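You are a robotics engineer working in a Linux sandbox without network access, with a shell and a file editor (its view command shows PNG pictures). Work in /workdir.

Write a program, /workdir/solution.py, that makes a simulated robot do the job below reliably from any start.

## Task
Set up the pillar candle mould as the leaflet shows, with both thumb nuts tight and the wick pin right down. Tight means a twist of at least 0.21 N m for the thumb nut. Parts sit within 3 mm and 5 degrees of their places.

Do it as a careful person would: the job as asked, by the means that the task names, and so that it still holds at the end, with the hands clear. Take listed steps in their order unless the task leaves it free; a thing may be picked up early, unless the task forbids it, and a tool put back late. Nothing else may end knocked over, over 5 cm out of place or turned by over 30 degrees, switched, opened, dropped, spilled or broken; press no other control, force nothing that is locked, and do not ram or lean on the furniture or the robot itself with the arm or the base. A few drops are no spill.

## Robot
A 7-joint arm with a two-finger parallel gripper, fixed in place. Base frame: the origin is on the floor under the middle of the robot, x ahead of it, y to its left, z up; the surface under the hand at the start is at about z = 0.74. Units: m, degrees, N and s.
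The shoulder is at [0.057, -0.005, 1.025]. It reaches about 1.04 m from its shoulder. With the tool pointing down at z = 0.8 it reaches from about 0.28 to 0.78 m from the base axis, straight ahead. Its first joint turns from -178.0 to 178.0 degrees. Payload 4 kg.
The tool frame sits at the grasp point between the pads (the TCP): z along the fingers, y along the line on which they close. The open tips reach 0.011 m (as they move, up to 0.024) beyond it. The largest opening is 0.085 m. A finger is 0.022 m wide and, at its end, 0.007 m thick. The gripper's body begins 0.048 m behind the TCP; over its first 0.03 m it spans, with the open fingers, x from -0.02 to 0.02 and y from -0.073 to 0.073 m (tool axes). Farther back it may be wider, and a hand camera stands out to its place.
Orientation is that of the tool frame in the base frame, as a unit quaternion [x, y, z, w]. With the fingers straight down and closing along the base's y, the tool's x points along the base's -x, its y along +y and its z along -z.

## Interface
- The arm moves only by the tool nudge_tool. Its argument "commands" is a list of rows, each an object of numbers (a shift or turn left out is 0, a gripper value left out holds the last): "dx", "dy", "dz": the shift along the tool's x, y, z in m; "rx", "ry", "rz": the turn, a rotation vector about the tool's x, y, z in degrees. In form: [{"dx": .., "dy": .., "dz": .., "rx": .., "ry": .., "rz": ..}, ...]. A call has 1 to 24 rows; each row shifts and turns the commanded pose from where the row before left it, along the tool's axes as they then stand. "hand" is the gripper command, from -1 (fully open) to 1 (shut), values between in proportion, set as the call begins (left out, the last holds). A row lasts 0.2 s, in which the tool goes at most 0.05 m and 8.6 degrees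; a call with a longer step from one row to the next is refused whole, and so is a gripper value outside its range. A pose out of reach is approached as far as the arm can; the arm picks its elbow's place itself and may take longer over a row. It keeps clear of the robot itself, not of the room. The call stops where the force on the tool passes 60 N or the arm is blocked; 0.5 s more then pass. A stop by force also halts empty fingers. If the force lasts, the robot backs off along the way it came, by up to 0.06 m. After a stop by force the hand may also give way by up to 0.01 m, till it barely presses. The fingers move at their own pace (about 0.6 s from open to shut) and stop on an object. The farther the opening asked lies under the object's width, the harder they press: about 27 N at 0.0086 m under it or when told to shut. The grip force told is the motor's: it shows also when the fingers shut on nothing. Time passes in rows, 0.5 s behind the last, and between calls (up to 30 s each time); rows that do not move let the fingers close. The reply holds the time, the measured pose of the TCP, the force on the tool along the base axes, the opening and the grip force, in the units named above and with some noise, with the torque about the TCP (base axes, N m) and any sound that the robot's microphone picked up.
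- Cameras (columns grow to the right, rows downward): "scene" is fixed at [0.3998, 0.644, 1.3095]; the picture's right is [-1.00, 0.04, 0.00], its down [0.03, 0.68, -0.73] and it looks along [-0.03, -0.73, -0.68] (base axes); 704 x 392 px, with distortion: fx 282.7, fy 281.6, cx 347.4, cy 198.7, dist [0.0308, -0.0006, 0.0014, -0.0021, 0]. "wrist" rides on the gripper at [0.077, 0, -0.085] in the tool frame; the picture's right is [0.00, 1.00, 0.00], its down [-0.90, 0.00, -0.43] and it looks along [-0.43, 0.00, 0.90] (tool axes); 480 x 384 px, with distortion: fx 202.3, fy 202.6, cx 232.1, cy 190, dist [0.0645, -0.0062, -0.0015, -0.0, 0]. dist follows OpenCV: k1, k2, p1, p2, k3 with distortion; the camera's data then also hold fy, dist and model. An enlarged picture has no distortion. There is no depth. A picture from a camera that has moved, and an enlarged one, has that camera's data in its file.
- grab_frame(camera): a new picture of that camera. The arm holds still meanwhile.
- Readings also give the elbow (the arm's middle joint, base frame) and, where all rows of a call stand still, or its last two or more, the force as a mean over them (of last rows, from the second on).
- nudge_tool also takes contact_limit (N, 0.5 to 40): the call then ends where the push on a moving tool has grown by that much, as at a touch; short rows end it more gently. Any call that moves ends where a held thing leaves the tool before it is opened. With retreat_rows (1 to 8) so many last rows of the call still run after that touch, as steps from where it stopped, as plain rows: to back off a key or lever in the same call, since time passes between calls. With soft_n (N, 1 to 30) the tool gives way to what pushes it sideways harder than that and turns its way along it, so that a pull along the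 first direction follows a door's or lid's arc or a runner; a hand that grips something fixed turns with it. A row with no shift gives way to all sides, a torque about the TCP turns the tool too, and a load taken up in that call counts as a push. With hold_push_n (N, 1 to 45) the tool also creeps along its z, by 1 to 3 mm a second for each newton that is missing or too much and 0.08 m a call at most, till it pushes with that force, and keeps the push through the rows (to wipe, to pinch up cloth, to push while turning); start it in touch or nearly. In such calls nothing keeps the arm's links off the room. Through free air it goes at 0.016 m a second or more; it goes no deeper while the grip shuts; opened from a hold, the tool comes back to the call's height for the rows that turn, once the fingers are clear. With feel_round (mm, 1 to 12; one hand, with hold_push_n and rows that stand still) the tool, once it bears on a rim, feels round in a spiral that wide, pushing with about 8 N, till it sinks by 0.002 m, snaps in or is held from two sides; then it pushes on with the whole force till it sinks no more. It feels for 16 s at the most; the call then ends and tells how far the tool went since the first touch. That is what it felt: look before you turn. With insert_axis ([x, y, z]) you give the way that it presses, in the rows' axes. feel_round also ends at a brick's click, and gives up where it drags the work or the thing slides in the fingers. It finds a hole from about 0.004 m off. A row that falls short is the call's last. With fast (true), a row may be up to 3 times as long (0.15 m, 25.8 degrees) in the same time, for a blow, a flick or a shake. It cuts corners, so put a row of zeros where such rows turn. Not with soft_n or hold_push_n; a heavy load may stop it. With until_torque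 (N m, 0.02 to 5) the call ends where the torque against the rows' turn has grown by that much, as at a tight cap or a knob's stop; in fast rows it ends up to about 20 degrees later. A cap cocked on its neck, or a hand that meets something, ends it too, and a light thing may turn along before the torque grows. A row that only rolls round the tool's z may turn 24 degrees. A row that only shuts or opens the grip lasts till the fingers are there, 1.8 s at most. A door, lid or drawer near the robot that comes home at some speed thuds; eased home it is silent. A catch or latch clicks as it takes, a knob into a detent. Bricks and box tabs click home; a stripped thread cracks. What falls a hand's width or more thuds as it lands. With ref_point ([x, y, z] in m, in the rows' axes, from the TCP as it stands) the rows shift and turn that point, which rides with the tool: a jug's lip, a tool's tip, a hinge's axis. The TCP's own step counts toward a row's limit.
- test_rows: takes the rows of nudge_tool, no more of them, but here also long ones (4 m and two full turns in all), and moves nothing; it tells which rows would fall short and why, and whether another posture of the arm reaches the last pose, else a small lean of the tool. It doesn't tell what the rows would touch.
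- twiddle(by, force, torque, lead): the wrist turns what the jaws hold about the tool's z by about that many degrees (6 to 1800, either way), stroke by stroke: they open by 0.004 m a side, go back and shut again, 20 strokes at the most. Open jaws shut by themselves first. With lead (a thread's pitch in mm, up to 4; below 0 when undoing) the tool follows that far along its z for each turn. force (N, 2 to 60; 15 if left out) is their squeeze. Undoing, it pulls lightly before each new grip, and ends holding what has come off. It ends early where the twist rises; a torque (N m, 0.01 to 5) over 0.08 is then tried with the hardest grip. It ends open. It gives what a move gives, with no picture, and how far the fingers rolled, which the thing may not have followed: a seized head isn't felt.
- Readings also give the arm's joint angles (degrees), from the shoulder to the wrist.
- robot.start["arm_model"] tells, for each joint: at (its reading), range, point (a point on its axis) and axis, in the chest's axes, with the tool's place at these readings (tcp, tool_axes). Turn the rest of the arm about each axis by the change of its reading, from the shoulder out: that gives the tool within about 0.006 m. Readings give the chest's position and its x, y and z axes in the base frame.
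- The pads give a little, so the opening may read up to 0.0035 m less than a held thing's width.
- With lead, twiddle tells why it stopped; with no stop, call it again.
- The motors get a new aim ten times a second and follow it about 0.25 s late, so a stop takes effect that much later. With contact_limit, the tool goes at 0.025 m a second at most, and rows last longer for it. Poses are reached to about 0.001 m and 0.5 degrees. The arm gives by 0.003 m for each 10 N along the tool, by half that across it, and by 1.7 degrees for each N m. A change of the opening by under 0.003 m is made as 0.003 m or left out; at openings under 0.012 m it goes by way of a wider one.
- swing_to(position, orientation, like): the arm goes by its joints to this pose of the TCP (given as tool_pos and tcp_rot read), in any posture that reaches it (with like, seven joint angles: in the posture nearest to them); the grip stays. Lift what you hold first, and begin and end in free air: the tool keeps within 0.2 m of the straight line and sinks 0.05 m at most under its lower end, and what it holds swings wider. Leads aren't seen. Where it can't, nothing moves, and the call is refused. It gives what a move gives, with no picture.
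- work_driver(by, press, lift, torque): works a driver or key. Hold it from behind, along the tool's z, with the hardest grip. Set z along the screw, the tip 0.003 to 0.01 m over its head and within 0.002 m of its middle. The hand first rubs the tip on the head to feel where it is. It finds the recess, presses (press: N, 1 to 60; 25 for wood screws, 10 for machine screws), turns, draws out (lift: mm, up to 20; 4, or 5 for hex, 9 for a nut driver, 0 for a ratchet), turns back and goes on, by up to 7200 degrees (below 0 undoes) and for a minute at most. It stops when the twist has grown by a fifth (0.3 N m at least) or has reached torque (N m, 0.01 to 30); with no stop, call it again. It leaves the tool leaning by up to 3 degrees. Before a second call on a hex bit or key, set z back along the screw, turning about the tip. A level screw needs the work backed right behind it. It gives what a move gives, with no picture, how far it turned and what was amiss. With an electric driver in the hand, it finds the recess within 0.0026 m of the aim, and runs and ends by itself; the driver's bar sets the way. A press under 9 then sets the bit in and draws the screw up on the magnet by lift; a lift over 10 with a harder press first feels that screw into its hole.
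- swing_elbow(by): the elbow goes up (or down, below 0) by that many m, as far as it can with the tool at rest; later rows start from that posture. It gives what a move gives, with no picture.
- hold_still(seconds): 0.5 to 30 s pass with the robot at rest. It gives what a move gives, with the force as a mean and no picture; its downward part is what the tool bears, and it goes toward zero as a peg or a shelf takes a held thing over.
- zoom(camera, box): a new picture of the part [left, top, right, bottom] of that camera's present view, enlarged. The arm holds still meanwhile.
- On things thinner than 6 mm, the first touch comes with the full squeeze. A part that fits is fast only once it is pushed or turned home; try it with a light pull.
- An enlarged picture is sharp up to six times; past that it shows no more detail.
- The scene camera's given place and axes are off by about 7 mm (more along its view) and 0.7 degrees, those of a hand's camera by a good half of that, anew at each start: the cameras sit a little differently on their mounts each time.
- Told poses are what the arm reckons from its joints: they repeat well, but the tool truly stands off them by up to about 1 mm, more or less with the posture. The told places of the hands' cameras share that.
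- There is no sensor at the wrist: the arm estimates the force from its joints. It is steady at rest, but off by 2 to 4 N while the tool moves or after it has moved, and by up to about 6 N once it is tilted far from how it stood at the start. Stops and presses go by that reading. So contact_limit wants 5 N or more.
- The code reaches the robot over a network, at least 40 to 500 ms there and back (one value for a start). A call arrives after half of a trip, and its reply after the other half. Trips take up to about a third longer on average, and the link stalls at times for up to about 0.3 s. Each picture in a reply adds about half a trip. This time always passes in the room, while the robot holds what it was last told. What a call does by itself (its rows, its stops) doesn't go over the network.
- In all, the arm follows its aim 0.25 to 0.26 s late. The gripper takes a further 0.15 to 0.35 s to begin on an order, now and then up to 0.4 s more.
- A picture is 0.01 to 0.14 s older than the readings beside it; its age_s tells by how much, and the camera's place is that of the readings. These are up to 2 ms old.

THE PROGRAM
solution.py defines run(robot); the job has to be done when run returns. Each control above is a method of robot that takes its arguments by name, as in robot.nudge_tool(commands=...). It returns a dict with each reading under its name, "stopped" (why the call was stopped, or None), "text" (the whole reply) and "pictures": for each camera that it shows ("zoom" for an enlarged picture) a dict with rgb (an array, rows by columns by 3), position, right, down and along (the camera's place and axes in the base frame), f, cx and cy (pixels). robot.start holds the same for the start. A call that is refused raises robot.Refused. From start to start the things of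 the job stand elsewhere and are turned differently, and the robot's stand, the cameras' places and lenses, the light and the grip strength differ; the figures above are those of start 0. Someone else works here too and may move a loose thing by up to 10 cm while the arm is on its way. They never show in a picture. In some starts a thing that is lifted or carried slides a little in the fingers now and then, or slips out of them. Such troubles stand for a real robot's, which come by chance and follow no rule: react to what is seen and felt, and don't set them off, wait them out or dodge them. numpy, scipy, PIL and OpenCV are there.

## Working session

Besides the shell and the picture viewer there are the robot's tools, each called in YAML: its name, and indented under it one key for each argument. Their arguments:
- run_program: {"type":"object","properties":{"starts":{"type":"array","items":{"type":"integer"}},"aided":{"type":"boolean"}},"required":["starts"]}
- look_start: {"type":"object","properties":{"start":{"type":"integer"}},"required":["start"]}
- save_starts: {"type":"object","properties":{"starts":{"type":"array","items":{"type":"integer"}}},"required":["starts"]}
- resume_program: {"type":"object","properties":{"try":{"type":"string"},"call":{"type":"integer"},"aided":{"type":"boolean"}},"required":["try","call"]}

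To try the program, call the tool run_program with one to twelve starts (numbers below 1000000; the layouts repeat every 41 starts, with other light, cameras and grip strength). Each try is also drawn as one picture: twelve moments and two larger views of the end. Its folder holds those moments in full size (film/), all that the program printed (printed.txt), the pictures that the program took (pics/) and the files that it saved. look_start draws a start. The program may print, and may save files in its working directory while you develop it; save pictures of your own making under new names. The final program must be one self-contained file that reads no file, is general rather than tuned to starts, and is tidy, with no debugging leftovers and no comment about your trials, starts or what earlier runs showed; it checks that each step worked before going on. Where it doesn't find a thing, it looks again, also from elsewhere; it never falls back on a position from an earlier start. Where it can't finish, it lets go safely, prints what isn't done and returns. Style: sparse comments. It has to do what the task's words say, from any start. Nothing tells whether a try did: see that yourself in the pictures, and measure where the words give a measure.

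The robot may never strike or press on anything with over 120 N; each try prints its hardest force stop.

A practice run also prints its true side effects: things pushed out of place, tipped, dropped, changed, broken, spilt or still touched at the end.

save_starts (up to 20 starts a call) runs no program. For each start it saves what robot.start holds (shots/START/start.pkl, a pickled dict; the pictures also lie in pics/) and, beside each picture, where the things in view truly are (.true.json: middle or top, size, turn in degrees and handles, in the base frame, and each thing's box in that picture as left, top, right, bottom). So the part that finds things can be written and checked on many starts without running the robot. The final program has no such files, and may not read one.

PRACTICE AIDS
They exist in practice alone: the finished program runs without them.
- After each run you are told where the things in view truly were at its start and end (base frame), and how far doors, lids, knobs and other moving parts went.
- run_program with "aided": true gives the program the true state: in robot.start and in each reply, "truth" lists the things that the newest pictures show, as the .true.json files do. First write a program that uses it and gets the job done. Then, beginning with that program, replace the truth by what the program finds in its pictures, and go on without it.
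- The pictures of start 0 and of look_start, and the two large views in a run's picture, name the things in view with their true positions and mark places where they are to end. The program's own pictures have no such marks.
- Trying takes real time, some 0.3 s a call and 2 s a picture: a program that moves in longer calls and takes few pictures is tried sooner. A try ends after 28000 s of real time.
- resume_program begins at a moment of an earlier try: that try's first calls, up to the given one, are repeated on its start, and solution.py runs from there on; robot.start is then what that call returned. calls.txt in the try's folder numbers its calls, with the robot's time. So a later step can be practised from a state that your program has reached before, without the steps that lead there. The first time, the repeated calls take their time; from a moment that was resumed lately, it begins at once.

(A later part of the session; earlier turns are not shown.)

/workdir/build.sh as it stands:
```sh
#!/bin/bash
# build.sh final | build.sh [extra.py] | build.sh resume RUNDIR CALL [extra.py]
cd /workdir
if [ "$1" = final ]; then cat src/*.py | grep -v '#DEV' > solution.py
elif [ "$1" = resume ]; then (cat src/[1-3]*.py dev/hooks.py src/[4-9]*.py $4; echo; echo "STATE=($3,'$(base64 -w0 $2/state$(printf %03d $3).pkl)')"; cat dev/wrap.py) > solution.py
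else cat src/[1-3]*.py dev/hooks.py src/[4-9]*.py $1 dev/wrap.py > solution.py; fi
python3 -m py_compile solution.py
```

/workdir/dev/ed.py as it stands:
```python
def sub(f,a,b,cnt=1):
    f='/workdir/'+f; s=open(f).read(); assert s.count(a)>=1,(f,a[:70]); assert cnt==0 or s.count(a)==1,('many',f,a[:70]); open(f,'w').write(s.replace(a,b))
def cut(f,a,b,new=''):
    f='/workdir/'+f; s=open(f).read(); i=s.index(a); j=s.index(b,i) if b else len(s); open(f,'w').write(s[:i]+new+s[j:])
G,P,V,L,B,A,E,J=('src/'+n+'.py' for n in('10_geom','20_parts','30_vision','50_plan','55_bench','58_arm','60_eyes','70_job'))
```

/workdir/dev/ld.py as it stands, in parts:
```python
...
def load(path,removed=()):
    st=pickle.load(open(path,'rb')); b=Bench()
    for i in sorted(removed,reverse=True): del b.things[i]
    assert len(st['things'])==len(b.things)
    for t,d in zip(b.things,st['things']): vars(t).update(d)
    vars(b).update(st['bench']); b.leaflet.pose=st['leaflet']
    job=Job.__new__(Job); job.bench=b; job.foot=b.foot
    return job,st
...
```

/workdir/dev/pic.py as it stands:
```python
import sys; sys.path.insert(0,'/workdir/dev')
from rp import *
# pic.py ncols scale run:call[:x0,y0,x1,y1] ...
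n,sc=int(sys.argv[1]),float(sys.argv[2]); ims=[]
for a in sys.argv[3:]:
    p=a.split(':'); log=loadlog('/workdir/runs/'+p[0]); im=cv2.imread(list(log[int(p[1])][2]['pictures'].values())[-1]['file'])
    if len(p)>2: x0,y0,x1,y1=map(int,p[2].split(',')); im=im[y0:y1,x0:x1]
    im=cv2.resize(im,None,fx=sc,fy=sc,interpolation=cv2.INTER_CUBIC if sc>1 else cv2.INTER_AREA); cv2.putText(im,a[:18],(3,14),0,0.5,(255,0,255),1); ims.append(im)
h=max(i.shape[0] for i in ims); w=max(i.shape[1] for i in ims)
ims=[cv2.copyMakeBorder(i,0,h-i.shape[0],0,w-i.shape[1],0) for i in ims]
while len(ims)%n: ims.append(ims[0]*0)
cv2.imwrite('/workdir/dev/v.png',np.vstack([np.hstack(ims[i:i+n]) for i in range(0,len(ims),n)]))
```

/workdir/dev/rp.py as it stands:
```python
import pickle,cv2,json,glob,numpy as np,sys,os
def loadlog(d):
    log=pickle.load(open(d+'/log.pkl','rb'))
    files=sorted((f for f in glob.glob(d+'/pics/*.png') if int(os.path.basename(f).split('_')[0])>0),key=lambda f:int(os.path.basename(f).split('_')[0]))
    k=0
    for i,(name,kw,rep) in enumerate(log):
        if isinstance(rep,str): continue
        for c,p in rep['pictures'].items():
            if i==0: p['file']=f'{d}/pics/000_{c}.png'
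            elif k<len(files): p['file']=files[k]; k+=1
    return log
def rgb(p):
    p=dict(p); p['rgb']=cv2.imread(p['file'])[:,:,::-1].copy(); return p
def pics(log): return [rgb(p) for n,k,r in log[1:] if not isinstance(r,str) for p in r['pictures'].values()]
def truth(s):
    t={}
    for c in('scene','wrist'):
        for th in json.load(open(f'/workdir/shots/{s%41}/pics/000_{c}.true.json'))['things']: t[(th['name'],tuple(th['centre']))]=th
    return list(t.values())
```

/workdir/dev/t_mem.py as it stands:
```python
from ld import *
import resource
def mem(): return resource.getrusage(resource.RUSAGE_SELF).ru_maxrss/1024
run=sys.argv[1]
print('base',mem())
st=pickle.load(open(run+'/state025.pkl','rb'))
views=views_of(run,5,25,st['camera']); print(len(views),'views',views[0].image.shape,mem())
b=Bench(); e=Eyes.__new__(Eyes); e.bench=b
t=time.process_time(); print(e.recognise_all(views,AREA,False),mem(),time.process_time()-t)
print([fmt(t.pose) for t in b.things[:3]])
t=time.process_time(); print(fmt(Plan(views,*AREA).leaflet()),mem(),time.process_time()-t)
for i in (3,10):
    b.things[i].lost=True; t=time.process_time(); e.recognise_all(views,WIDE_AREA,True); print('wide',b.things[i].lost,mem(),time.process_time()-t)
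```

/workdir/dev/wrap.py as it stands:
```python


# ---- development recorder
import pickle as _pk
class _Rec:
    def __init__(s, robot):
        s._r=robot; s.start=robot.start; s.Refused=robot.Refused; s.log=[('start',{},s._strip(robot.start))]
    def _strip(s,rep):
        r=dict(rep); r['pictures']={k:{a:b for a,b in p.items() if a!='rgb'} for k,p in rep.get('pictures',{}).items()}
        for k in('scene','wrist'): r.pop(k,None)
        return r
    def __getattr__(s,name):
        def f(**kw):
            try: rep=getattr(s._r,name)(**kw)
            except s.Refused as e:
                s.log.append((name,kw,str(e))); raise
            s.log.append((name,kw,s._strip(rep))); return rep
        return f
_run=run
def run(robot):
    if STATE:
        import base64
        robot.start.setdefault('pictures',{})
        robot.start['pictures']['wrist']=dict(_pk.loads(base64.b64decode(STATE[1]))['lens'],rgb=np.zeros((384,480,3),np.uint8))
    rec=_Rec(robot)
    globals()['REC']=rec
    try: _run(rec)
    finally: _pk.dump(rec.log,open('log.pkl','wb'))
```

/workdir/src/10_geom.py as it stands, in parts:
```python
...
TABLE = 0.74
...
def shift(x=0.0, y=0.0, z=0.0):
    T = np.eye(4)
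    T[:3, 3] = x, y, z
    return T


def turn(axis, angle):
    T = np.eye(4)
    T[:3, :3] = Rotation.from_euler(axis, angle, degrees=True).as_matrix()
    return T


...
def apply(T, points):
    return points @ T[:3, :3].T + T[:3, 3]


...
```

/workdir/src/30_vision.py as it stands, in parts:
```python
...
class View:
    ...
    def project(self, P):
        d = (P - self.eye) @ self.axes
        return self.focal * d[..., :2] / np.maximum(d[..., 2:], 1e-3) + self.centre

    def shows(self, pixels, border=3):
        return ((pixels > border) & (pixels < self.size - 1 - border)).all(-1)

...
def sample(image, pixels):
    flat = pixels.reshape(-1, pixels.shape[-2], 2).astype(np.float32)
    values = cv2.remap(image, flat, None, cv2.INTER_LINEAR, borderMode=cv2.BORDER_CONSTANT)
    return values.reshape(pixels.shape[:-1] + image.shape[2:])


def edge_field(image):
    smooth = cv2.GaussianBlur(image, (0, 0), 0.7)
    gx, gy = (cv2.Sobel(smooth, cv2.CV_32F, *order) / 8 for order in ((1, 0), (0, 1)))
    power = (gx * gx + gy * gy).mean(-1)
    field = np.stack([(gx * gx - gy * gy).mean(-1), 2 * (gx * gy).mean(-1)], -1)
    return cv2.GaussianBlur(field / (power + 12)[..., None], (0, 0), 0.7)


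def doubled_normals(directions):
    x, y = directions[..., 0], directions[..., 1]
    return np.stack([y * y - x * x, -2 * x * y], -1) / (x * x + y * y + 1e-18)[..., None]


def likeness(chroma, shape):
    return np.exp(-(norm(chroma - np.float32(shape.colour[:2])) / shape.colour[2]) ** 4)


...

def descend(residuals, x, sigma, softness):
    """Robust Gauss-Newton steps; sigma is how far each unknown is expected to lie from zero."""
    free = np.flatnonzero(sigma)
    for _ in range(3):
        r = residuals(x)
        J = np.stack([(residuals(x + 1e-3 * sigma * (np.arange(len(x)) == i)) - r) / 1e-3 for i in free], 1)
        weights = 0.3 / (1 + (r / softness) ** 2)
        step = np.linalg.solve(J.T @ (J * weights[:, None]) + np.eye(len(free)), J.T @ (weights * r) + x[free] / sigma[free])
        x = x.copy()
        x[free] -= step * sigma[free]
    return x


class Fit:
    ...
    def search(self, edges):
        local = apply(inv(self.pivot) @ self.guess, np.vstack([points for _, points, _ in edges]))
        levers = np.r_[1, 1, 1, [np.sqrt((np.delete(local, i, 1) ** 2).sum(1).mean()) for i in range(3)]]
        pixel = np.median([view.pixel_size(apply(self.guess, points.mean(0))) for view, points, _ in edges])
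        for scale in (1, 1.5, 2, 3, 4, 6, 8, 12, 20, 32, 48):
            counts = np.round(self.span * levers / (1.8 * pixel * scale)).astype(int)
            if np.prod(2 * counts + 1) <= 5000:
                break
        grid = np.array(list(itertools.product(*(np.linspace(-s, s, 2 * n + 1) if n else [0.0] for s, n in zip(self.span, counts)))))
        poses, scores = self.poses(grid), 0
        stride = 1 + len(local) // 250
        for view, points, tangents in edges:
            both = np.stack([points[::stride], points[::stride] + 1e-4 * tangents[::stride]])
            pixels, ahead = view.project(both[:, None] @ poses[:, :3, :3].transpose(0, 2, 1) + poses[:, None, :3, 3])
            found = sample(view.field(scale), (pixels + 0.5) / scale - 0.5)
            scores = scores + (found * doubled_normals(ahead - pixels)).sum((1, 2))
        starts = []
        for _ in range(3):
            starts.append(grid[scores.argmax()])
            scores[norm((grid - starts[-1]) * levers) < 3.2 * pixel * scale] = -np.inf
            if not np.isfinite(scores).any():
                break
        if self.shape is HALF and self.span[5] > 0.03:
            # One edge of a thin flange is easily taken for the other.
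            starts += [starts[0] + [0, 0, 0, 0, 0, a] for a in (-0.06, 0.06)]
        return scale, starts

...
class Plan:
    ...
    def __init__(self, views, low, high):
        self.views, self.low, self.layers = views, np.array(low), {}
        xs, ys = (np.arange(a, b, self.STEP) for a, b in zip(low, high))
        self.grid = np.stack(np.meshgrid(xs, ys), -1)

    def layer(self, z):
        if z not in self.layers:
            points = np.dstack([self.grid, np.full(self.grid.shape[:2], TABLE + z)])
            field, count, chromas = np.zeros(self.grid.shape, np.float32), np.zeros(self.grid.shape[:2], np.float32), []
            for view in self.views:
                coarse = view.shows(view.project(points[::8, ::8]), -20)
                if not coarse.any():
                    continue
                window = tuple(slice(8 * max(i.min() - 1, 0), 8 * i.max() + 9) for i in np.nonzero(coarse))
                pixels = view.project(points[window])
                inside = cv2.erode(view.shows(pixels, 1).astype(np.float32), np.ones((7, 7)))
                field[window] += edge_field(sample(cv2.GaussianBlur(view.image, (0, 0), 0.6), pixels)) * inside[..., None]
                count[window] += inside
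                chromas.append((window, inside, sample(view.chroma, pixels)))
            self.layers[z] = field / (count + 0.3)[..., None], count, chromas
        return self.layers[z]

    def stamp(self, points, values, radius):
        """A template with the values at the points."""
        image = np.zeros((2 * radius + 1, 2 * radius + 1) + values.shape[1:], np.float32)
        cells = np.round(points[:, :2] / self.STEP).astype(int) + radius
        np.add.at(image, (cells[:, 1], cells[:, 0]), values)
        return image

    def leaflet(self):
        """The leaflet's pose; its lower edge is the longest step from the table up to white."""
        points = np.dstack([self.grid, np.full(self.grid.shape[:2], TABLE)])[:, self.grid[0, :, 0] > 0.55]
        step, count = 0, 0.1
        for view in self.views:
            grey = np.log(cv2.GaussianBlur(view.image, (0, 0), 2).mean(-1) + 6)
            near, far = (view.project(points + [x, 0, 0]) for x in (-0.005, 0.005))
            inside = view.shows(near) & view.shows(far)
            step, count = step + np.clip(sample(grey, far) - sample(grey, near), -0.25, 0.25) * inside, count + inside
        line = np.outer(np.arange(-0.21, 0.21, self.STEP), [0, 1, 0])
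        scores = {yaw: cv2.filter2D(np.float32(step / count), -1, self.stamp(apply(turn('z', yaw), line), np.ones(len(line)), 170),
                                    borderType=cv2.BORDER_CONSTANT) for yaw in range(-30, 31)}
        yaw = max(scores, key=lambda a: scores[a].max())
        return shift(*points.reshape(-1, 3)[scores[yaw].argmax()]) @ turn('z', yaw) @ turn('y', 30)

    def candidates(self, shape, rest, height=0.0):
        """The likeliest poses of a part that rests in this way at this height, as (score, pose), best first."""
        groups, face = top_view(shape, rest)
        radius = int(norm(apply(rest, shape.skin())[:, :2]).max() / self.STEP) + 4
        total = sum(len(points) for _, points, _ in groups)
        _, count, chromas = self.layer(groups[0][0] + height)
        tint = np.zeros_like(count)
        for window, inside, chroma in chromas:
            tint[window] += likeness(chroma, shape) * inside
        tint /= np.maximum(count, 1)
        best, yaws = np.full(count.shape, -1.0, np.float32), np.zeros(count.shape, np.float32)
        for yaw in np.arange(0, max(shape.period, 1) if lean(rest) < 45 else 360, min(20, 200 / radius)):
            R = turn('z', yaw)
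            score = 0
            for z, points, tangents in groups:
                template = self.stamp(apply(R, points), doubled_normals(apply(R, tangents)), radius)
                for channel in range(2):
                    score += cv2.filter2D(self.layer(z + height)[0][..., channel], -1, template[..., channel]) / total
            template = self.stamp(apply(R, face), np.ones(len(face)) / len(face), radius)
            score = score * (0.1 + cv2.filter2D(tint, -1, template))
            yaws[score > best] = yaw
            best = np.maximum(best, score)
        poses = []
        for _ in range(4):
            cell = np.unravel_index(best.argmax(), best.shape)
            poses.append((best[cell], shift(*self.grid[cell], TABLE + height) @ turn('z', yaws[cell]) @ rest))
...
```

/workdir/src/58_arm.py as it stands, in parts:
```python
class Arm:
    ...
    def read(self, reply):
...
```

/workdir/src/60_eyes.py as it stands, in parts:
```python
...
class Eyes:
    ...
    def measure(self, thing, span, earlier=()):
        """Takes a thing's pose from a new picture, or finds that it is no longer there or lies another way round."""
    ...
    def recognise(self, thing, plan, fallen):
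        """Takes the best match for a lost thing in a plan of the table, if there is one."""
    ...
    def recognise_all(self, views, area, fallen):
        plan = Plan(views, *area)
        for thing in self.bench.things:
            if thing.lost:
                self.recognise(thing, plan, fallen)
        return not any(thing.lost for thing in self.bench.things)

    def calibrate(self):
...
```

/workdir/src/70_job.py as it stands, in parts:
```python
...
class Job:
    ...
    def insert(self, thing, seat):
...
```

```bash
cd /workdir; cat > /tmp/e.py <<'E'
exec(open('/workdir/dev/ed.py').read())
cut(V,"        poses, scores = self.poses(grid), 0\n","        starts = []\n",'''        stride = 1 + len(local) // 250
        scores = np.concatenate([sum(edge_scores(view, scale, poses, points[::stride], tangents[::stride]) for view, points, tangents in edges)
                                 for poses in np.array_split(self.poses(grid), 1 + len(grid) // 200)])
''')
sub(V,"def descend(residuals",'''def edge_scores(view, scale, poses, points, tangents):
    """For each pose, how well the edge points lie along edges of the picture shrunk by scale."""
    both = np.stack([points, points + 1e-4 * tangents])
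    pixels, ahead = view.project(both[:, None] @ poses[:, :3, :3].transpose(0, 2, 1) + poses[:, None, :3, 3])
    return (sample(view.field(scale), (pixels + 0.5) / scale - 0.5) * doubled_normals(ahead - pixels)).sum((1, 2))


def descend(residuals''')
cut(V,"    def layer(self, z):","    def stamp(self",'''    def merge(self, z, measure, channels):
        """The sum of what measure makes of each view at a height, and the number of views that show each cell."""
        total, count = (np.zeros(self.grid.shape[:2] + (n,), np.float32) for n in (channels, 1))
        for view in self.views:
            coarse = view.shows(view.project(np.insert(self.grid[::8, ::8], 2, TABLE + z, -1)), -20)
            if coarse.any():
                window = tuple(slice(8 * max(i.min() - 1, 0), 8 * i.max() + 9) for i in np.nonzero(coarse))
                pixels = view.project(np.insert(self.grid[window], 2, TABLE + z, -1))
                inside = cv2.erode(view.shows(pixels, 1).astype(np.float32), np.ones((7, 7)))[..., None]
                total[window] += measure(view, pixels) * inside
                count[window] += inside
        return total, count

    def layer(self, z):
        if z not in self.layers:
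            field, count = self.merge(z, lambda view, pixels: edge_field(sample(cv2.GaussianBlur(view.image, (0, 0), 0.6), pixels)), 2)
            self.layers[z] = field / (count + 0.3)
        return self.layers[z]

    def tint(self, shape, z):
        tint, count = self.merge(z, lambda view, pixels: likeness(sample(view.chroma, pixels), shape)[..., None], 1)
        return (tint / np.maximum(count, 1))[..., 0]

''')
cut(V,"        _, count, chromas = self.layer(","        for yaw in np.arange(0, max(shape.period",'''        tint = self.tint(shape, groups[0][0] + height)
        best, yaws = np.full_like(tint, -1), np.zeros_like(tint)
''')
sub(V,"self.layer(z + height)[0][..., channel]","self.layer(z + height)[..., channel]")
sub(V,"self.views, self.low, self.layers = views, np.array(low), {}","self.views, self.layers = views, {}")
sub(E,"""            if thing.lost:
                self.recognise(thing, plan, fallen)
""","""            if thing.lost:
                self.recognise(thing, plan, fallen)
                plan.layers.clear()
""")
cut(V,"        scores = {yaw: cv2.filter2D(","        return shift(*points.reshape(-1, 3)",'''
        def scores(yaw):
            template = self.stamp(apply(turn('z', yaw), line), np.ones(len(line)), 170)
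            return cv2.filter2D(np.float32(step / count), -1, template, borderType=cv2.BORDER_CONSTANT)
        yaw = max(range(-30, 31), key=lambda a: scores(a).max())
''')
sub(V,"[scores[yaw].argmax()]","[scores(yaw).argmax()]")
E
python3 /tmp/e.py; cd dev; python3 t_mem.py /workdir/runs/030_start44
```

```text
base 87.05859375
14 views (384, 480, 3) 119.640625
True 220.171875 40.45422357
['<508.1 268.4 740.0|0.0 0.0 92.0>', '<636.6 363.4 740.0|0.0 0.0 0.0>', '<493.1 431.4 740.0|0.0 0.0 0.0>']
<793.8 246.2 740.0|0.0 30.0 -10.0> 235.63671875 1.357962698999998
wide False 294.50390625 21.634808774
wide False 297.375 88.01072742600002
```

```bash
cd /workdir; ./build.sh; rm -rf runs/030_start{41,42,43,45,46,48,51,52,58}/pics
```

```text
(no output)
```

run_program:
  starts: [41,42,43,45,46,48,51,52,58]

```text
start 41: the program ran to its end; ended at 798 s after 305 calls; force stops 0; side effects: none; picture: runs/031_start41/film.png
truly, at the start (base frame, m): mould foot middle [0.597, 0.196, 0.81], turned -130.0 degrees; mould plug middle [0.354, 0.349, 0.751], turned -43.0 degrees; mould half middle [0.659, 0.393, 0.78], turned 132.0 degrees; mould clip middle [0.622, 0.051, 0.77], turned -87.0 degrees; mould half middle [0.462, 0.35, 0.78], turned 52.0 degrees; mould clip middle [0.551, 0.027, 0.77], turned -93.0 degrees; pouring collar middle [0.415, 0.443, 0.75], turned -93.0 degrees; mould bridge middle [0.42, 0.166, 0.751], turned -93.0 degrees; wick pin middle [0.559, -0.088, 0.81], turned -90.0 degrees; thumb nut middle [0.472, 0.138, 0.748], turned 96.0 degrees; thumb nut middle [0.472, -0.048, 0.748], turned -117.0 degrees
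truly, at the end (base frame, m): mould foot middle [0.597, 0.196, 0.81], turned -130.0 degrees; mould plug middle [0.598, 0.196, 0.767], turned 66.0 degrees; mould half middle [0.606, 0.207, 0.8], turned 51.0 degrees; mould clip middle [0.628, 0.171, 0.786], turned -131.0 degrees; mould half middle [0.588, 0.185, 0.8], turned -130.0 degrees; mould clip middle [0.566, 0.222, 0.786], turned 50.0 degrees; pouring collar middle [0.598, 0.197, 0.843], turned -101.0 degrees; mould bridge middle [0.598, 0.196, 0.865], turned -130.0 degrees; wick pin middle [0.597, 0.196, 0.831], turned -25.0 degrees; thumb nut middle [0.558, 0.15, 0.875], turned 134.0 degrees; thumb nut middle [0.636, 0.242, 0.874], turned -142.0 degrees; leaflet middle [0.881, 0.148, 0.873], turned -101.0 degrees; pin block middle [0.559, -0.089, 0.76], turned -90.0 degrees
The mould is set up.

start 42: the program ran to its end; ended at 841 s after 314 calls; force stops 0; side effects: none; picture: runs/031_start42/film.png
truly, at the start (base frame, m): mould foot middle [0.546, 0.12, 0.81], turned -13.0 degrees; mould plug middle [0.385, 0.36, 0.751], turned 35.0 degrees; mould half middle [0.5, 0.275, 0.78], turned 106.0 degrees; mould clip middle [0.532, 0.006, 0.77], turned -97.0 degrees; mould half middle [0.495, 0.359, 0.78], turned -69.0 degrees; mould clip middle [0.589, -0.076, 0.77], turned -72.0 degrees; pouring collar middle [0.358, 0.15, 0.75], turned 85.0 degrees; mould bridge middle [0.424, 0.155, 0.751], turned -93.0 degrees; wick pin middle [0.682, -0.127, 0.81], turned -104.0 degrees; thumb nut middle [0.341, -0.016, 0.748], turned 27.0 degrees; thumb nut middle [0.539, -0.047, 0.748], turned -132.0 degrees; pin block middle [0.682, -0.129, 0.76], turned -104.0 degrees; brown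 wax layer middle [0.65, -0.4, 0.748], turned -90.0 degrees; cream wax layer middle [0.735, -0.4, 0.746], turned -90.0 degrees
truly, at the end (base frame, m): mould foot middle [0.546, 0.12, 0.81], turned -13.0 degrees; mould plug middle [0.547, 0.12, 0.767], turned 53.0 degrees; mould half middle [0.533, 0.123, 0.8], turned 167.0 degrees; mould clip middle [0.537, 0.081, 0.786], turned 167.0 degrees; mould half middle [0.56, 0.116, 0.8], turned -13.0 degrees; mould clip middle [0.555, 0.159, 0.786], turned -12.0 degrees; pouring collar middle [0.546, 0.12, 0.843], turned -108.0 degrees; mould bridge middle [0.546, 0.12, 0.865], turned 167.0 degrees; wick pin middle [0.546, 0.121, 0.831], turned 137.0 degrees; thumb nut middle [0.488, 0.133, 0.874], turned -94.0 degrees; thumb nut middle [0.605, 0.106, 0.874], turned 160.0 degrees; leaflet middle [0.811, 0.162, 0.873], turned -94.0 degrees; pin block middle [0.682, -0.129, 0.76], turned -104.0 degrees
The mould is set up.

start 43: the program ran to its end; ended at 838 s after 325 calls; force stops 0; side effects: none; picture: runs/031_start43/film.png
truly, at the start (base frame, m): mould foot middle [0.516, 0.15, 0.81], turned -87.0 degrees; mould plug middle [0.623, 0.113, 0.751], turned 66.0 degrees; mould half middle [0.41, 0.295, 0.78], turned 141.0 degrees; mould clip middle [0.665, 0.018, 0.77], turned -118.0 degrees; mould half middle [0.544, 0.395, 0.78], turned 141.0 degrees; mould clip middle [0.514, -0.088, 0.77], turned -107.0 degrees; pouring collar middle [0.626, 0.279, 0.75], turned -100.0 degrees; mould bridge middle [0.42, 0.157, 0.751], turned -98.0 degrees; wick pin middle [0.518, 0.01, 0.81], turned -91.0 degrees; thumb nut middle [0.362, 0.024, 0.748], turned 119.0 degrees; thumb nut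 middle [0.438, -0.061, 0.748], turned -25.0 degrees; pin block middle [0.519, 0.009, 0.76], turned -91.0 degrees
truly, at the end (base frame, m): mould foot middle [0.516, 0.15, 0.81], turned -87.0 degrees; mould plug middle [0.517, 0.15, 0.767], turned 97.0 degrees; mould half middle [0.517, 0.136, 0.8], turned -87.0 degrees; mould clip middle [0.557, 0.152, 0.786], turned -87.0 degrees; mould half middle [0.515, 0.164, 0.8], turned 93.0 degrees; mould clip middle [0.476, 0.148, 0.786], turned 93.0 degrees; pouring collar middle [0.516, 0.151, 0.843], turned -129.0 degrees; mould bridge middle [0.516, 0.15, 0.865], turned -88.0 degrees; wick pin middle [0.516, 0.15, 0.831], turned -118.0 degrees; thumb nut middle [0.513, 0.21, 0.874], turned 149.0 degrees; thumb nut middle [0.519, 0.09, 0.875], turned 107.0 degrees; pin block middle [0.518, 0.009, 0.76], turned -91.0 degrees; leaflet middle [0.837, 0.156, 0.873], turned -76.0 degrees
The mould is set up.

start 45: the program ran to its end; ended at 886 s after 314 calls; force stops 0; side effects: none; picture: runs/031_start45/film.png
truly, at the start (base frame, m): mould foot middle [0.723, 0.071, 0.81], turned 138.0 degrees; mould plug middle [0.538, 0.273, 0.751], turned -60.0 degrees; mould half middle [0.84, 0.237, 0.78], turned -42.0 degrees; mould clip middle [0.659, -0.052, 0.77], turned -126.0 degrees; mould half middle [0.471, 0.181, 0.78], turned -62.0 degrees; mould clip middle [0.657, -0.106, 0.77], turned -60.0 degrees; pouring collar middle [0.631, 0.211, 0.75], turned -94.0 degrees; mould bridge middle [0.472, 0.061, 0.751], turned -58.0 degrees; wick pin middle [0.644, -0.234, 0.81], turned -125.0 degrees; thumb nut middle [0.515, -0.152, 0.748], turned -14.0 degrees; thumb nut middle [0.585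, -0.053, 0.748], turned -140.0 degrees
truly, at the end (base frame, m): mould foot middle [0.71, 0.069, 0.81], turned 138.0 degrees; mould plug middle [0.71, 0.069, 0.767], turned -40.0 degrees; mould half middle [0.721, 0.06, 0.8], turned -43.0 degrees; mould clip middle [0.738, 0.099, 0.786], turned -43.0 degrees; mould half middle [0.7, 0.079, 0.8], turned 137.0 degrees; mould clip middle [0.683, 0.04, 0.786], turned 139.0 degrees; pouring collar middle [0.711, 0.069, 0.843], turned -16.0 degrees; mould bridge middle [0.71, 0.068, 0.865], turned -42.0 degrees; wick pin middle [0.71, 0.068, 0.831], turned -178.0 degrees; thumb nut middle [0.755, 0.028, 0.874], turned -80.0 degrees; thumb nut middle [0.666, 0.109, 0.875], turned 153.0 degrees; leaflet middle [0.934, -0.041, 0.873], turned -90.0 degrees; pin block middle [0.644, -0.235, 0.76], turned -125.0 degrees
The mould is set up.

start 46: the program ran to its end; ended at 849 s after 331 calls; force stops 0; side effects: none; picture: runs/031_start46/film.png
truly, at the start (base frame, m): mould foot middle [0.473, 0.226, 0.81], turned -87.0 degrees; mould plug middle [0.603, 0.32, 0.751], turned 96.0 degrees; mould half middle [0.626, 0.409, 0.78], turned 36.0 degrees; mould clip middle [0.542, 0.07, 0.77], turned -81.0 degrees; mould half middle [0.614, 0.099, 0.78], turned 111.0 degrees; mould clip middle [0.411, -0.003, 0.77], turned -100.0 degrees; pouring collar middle [0.48, 0.368, 0.75], turned -76.0 degrees; mould bridge middle [0.328, 0.244, 0.751], turned -108.0 degrees; wick pin middle [0.489, -0.115, 0.81], turned -101.0 degrees; thumb nut middle [0.39, 0.05, 0.748], turned 119.0 degrees; thumb nut middle [0.469, 0.03, 0.748], turned -120.0 degrees
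truly, at the end (base frame, m): mould foot middle [0.473, 0.226, 0.81], turned -87.0 degrees; mould plug middle [0.473, 0.226, 0.767], turned 41.0 degrees; mould half middle [0.474, 0.212, 0.8], turned -86.0 degrees; mould clip middle [0.514, 0.228, 0.786], turned -87.0 degrees; mould half middle [0.472, 0.24, 0.8], turned 94.0 degrees; mould clip middle [0.433, 0.223, 0.786], turned 93.0 degrees; pouring collar middle [0.472, 0.226, 0.843], turned -106.0 degrees; mould bridge middle [0.473, 0.226, 0.865], turned -87.0 degrees; wick pin middle [0.473, 0.225, 0.831], turned 124.0 degrees; thumb nut middle [0.469, 0.286, 0.874], turned -129.0 degrees; thumb nut middle [0.476, 0.166, 0.875], turned 23.0 degrees; leaflet middle [0.818, 0.165, 0.873], turned -84.0 degrees; pin block middle [0.49, -0.117, 0.76], turned -101.0 degrees
Trying again: the collar is not where it was.
The mould is set up.

start 48: the program ran to its end; ended at 851 s after 292 calls; force stops 0; side effects: none; picture: runs/031_start48/film.png
truly, at the start (base frame, m): mould foot middle [0.603, 0.142, 0.81], turned 4.0 degrees; mould plug middle [0.457, 0.249, 0.751], turned -72.0 degrees; mould half middle [0.582, 0.308, 0.78], turned 58.0 degrees; mould clip middle [0.542, -0.026, 0.77], turned -109.0 degrees; mould half middle [0.7, 0.302, 0.78], turned 46.0 degrees; mould clip middle [0.587, -0.001, 0.77], turned -80.0 degrees; pouring collar middle [0.443, 0.367, 0.75], turned 160.0 degrees; mould bridge middle [0.405, 0.126, 0.751], turned -82.0 degrees; wick pin middle [0.543, -0.133, 0.81], turned -52.0 degrees; thumb nut middle [0.37, 0.009, 0.748], turned 7.0 degrees; thumb nut middle [0.468, 0.091, 0.748], turned -78.0 degrees
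truly, at the end (base frame, m): mould foot middle [0.603, 0.142, 0.81], turned 4.0 degrees; mould plug middle [0.604, 0.143, 0.767], turned -7.0 degrees; mould half middle [0.589, 0.142, 0.8], turned -177.0 degrees; mould clip middle [0.606, 0.102, 0.786], turned -177.0 degrees; mould half middle [0.617, 0.143, 0.8], turned 3.0 degrees; mould clip middle [0.601, 0.182, 0.786], turned 3.0 degrees; pouring collar middle [0.603, 0.143, 0.843], turned -136.0 degrees; mould bridge middle [0.603, 0.142, 0.865], turned -176.0 degrees; wick pin middle [0.603, 0.142, 0.831], turned -56.0 degrees; thumb nut middle [0.663, 0.146, 0.874], turned 31.0 degrees; thumb nut middle [0.543, 0.138, 0.875], turned -19.0 degrees; leaflet middle [0.881, 0.171, 0.873], turned -93.0 degrees; pin block middle [0.544, -0.133, 0.76], turned -52.0 degrees
The mould is set up.

start 51: the program ran to its end; ended at 850 s after 322 calls; force stops 0; side effects: none; picture: runs/031_start51/film.png
truly, at the start (base frame, m): mould foot middle [0.644, 0.371, 0.81], turned -39.0 degrees; mould plug middle [0.702, 0.132, 0.751], turned 87.0 degrees; mould half middle [0.423, 0.241, 0.78], turned -157.0 degrees; mould clip middle [0.598, 0.107, 0.77], turned -68.0 degrees; mould half middle [0.417, 0.357, 0.78], turned 122.0 degrees; mould clip middle [0.703, 0.05, 0.77], turned -117.0 degrees; pouring collar middle [0.432, 0.466, 0.75], turned -126.0 degrees; mould bridge middle [0.508, 0.245, 0.751], turned -92.0 degrees; wick pin middle [0.67, -0.1, 0.81], turned -115.0 degrees; thumb nut middle [0.553, 0.115, 0.748], turned 70.0 degrees; thumb nut middle [0.644, 0.168, 0.748], turned 176.0 degrees; pin block middle [0.67, -0.102, 0.76], turned -115.0 degrees
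truly, at the end (base frame, m): mould foot middle [0.62, 0.356, 0.81], turned -39.0 degrees; mould plug middle [0.62, 0.357, 0.767], turned -175.0 degrees; mould half middle [0.631, 0.348, 0.8], turned -38.0 degrees; mould clip middle [0.645, 0.388, 0.786], turned -40.0 degrees; mould half middle [0.609, 0.365, 0.8], turned 142.0 degrees; mould clip middle [0.595, 0.325, 0.786], turned 141.0 degrees; pouring collar middle [0.62, 0.357, 0.843], turned -45.0 degrees; mould bridge middle [0.62, 0.356, 0.865], turned 141.0 degrees; wick pin middle [0.62, 0.356, 0.831], turned -128.0 degrees; thumb nut middle [0.667, 0.319, 0.874], turned 22.0 degrees; thumb nut middle [0.573, 0.394, 0.874], turned 144.0 degrees; leaflet middle [0.892, 0.217, 0.873], turned -97.0 degrees
The mould is set up.

start 52: the program ran to its end; ended at 1038 s after 410 calls; force stops 0; side effects: none; picture: runs/031_start52/film.png
truly, at the start (base frame, m): mould foot middle [0.423, -0.181, 0.81], turned 81.0 degrees; mould plug middle [0.458, 0.25, 0.751], turned 166.0 degrees; mould half middle [0.598, 0.156, 0.78], turned -36.0 degrees; mould clip middle [0.635, 0.075, 0.77], turned -78.0 degrees; mould half middle [0.595, 0.265, 0.78], turned -160.0 degrees; mould clip middle [0.476, -0.041, 0.77], turned -91.0 degrees; pouring collar middle [0.342, 0.21, 0.75], turned -132.0 degrees; mould bridge middle [0.486, 0.104, 0.751], turned -69.0 degrees; wick pin middle [0.572, -0.213, 0.81], turned -105.0 degrees; thumb nut middle [0.397, 0.021, 0.748], turned -139.0 degrees; thumb nut middle [0.574, 0.069, 0.748], turned 97.0 degrees; pin block middle [0.572, -0.215, 0.76], turned -105.0 degrees
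truly, at the end (base frame, m): mould foot middle [0.423, -0.181, 0.81], turned 81.0 degrees; mould plug middle [0.423, -0.181, 0.767], turned 153.0 degrees; mould half middle [0.421, -0.195, 0.8], turned -99.0 degrees; mould clip middle [0.462, -0.187, 0.786], turned -99.0 degrees; mould half middle [0.425, -0.167, 0.8], turned 82.0 degrees; mould clip middle [0.383, -0.175, 0.786], turned 81.0 degrees; pouring collar middle [0.422, -0.181, 0.843], turned -111.0 degrees; mould bridge middle [0.423, -0.181, 0.865], turned 82.0 degrees; wick pin middle [0.423, -0.181, 0.831], turned 156.0 degrees; thumb nut middle [0.432, -0.122, 0.874], turned -143.0 degrees; thumb nut middle [0.414, -0.24, 0.875], turned 23.0 degrees; pin block middle [0.572, -0.215, 0.76], turned -105.0 degrees; brown wax layer middle [0.65, -0.45, 0.748], turned -90.0 degrees
Trying again: the plug slipped out of the fingers.
Trying again: the clip slipped out of the fingers.
Trying again: the clip slipped out of the fingers.
The mould is set up.

start 58: the program ran to its end; ended at 879 s after 322 calls; force stops 0; side effects: none; picture: runs/031_start58/film.png
truly, at the start (base frame, m): mould foot middle [0.683, 0.226, 0.81], turned 87.0 degrees; mould plug middle [0.471, 0.376, 0.751], turned -129.0 degrees; mould half middle [0.434, 0.138, 0.78], turned -180.0 degrees; mould clip middle [0.789, 0.108, 0.77], turned -75.0 degrees; mould half middle [0.689, 0.385, 0.78], turned 27.0 degrees; mould clip middle [0.727, 0.086, 0.77], turned -53.0 degrees; pouring collar middle [0.467, 0.281, 0.75], turned 77.0 degrees; mould bridge middle [0.553, 0.15, 0.751], turned -106.0 degrees; wick pin middle [0.641, -0.066, 0.81], turned -114.0 degrees; thumb nut middle [0.452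, 0.022, 0.748], turned -101.0 degrees; thumb nut middle [0.624, 0.034, 0.748], turned -73.0 degrees
truly, at the end (base frame, m): mould foot middle [0.683, 0.226, 0.81], turned 87.0 degrees; mould plug middle [0.683, 0.227, 0.767], turned -12.0 degrees; mould half middle [0.684, 0.24, 0.8], turned 86.0 degrees; mould clip middle [0.723, 0.224, 0.786], turned -93.0 degrees; mould half middle [0.682, 0.213, 0.8], turned -94.0 degrees; mould clip middle [0.642, 0.229, 0.786], turned 86.0 degrees; pouring collar middle [0.683, 0.227, 0.843], turned 42.0 degrees; mould bridge middle [0.683, 0.227, 0.865], turned -93.0 degrees; wick pin middle [0.682, 0.226, 0.831], turned -168.0 degrees; thumb nut middle [0.686, 0.286, 0.874], turned 154.0 degrees; thumb nut middle [0.679, 0.166, 0.875], turned 45.0 degrees; leaflet middle [0.935, 0.159, 0.873], turned -84.0 degrees; pin block middle [0.641, -0.067, 0.76], turned -114.0 degrees
The mould is set up.
```

```bash
cd /workdir; python3 - <<'E'
import json,glob,collections,pickle,numpy as np
c=collections.defaultdict(list)
for f in glob.glob('shots/*/pics/*.true.json'):
    t=json.load(open(f)); t=t['things'] if isinstance(t,dict) else t
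    for a in t: c[a['name']].append(a['centre']+a['size'])
for d in glob.glob('runs/02[0-5]*'):
    try: log=pickle.load(open(d+'/log.pkl','rb'))
    except: continue
    for n,k,r in log:
        if isinstance(r,str) or not r.get('truth'): continue
        t=r['truth']; t=t['things'] if isinstance(t,dict) else t
        for a in t:
            if not any(w in a['name'] for w in('mould','nut','pin','collar')): c[a['name']].append(a['centre']+a['size'])
for k,v in c.items():
    v=np.array(v); print(k,len(v),v.min(0)[:3],v.max(0)[:3],v[0,3:])
E
python3 dev/pic.py 2>&1 | head -3
```

```text
mould foot 40 [ 0.423 -0.181  0.81 ] [0.731 0.371 0.81 ] [0.16 0.11 0.14]
mould plug 40 [ 0.347 -0.1    0.751] [0.716 0.375 0.751] [0.048 0.048 0.022]
mould half 80 [ 0.323 -0.037  0.78 ] [0.84  0.482 0.78 ] [0.028 0.084 0.08 ]
mould clip 80 [ 0.411 -0.106  0.77 ] [0.789 0.238 0.77 ] [0.018 0.013 0.06 ]
pouring collar 40 [0.293 0.15  0.75 ] [0.723 0.466 0.75 ] [0.057 0.057 0.021]
mould bridge 40 [0.328 0.003 0.751] [0.557 0.278 0.751] [0.15  0.022 0.022]
wick pin 40 [ 0.489 -0.234  0.81 ] [0.736 0.01  0.81 ] [0.018 0.018 0.128]
thumb nut 80 [ 0.314 -0.153  0.748] [0.739 0.169 0.748] [0.03  0.029 0.017]
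pin block 20 [ 0.49  -0.167  0.76 ] [0.683 0.009 0.76 ] [0.06 0.06 0.04]
brown wax layer 3212 [ 0.6   -0.45   0.748] [ 0.75  -0.4    0.748] [0.186 0.052 0.016]
leaflet 7167 [0.803 0.088 0.873] [0.936 0.171 0.873] [0.42  0.193 0.265]
cream wax layer 2612 [ 0.685 -0.45   0.746] [ 0.92  -0.4    0.746] [0.186 0.052 0.012]
oblong dish 42 [ 0.68  -0.655  0.746] [ 0.78  -0.655  0.746] [0.23  0.09  0.012]
Traceback (most recent call last):
  File "/workdir/dev/pic.py", line 4, in <module>
    n,sc=int(sys.argv[1]),float(sys.argv[2]); ims=[]
```

View /workdir/runs/031_start52/film.png

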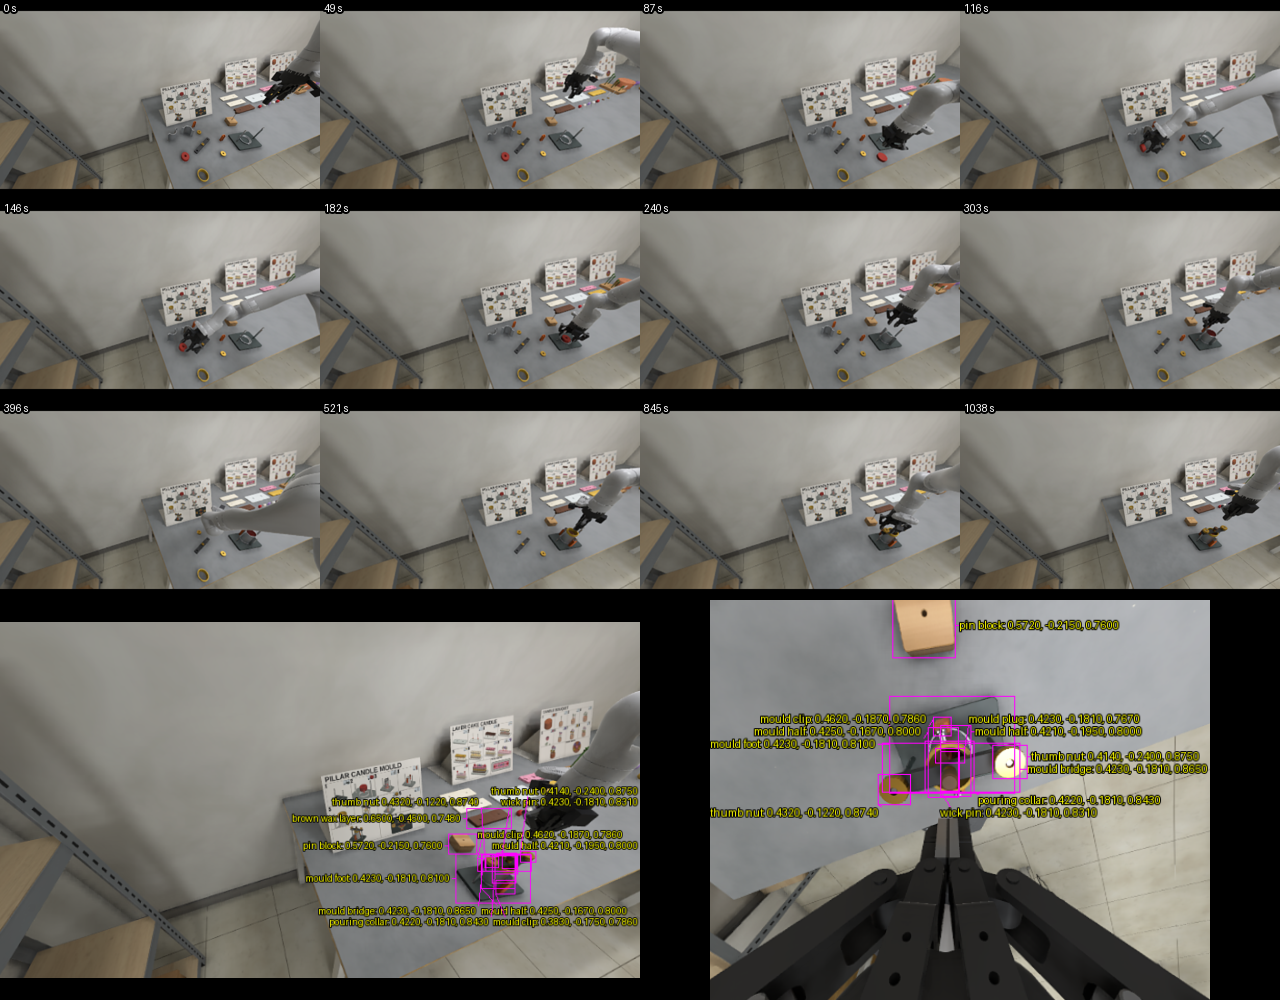

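```bash
cd /workdir; rm -rf bak/src_j; cp -r src bak/src_j; sed -i 's/^SEED = .*/SEED = 3/; s/^ODDS = .*/ODDS = dict(plug=0.4, half=0.3, clip=0.1, collar=0.6, bridge=0.6, nut=0.5, pin=1.0)/' dev/x_slip.py; ./build.sh dev/x_slip.py; rm -rf runs/00*/pics runs/01[0-6]*/pics
```

```text
(no output)
```

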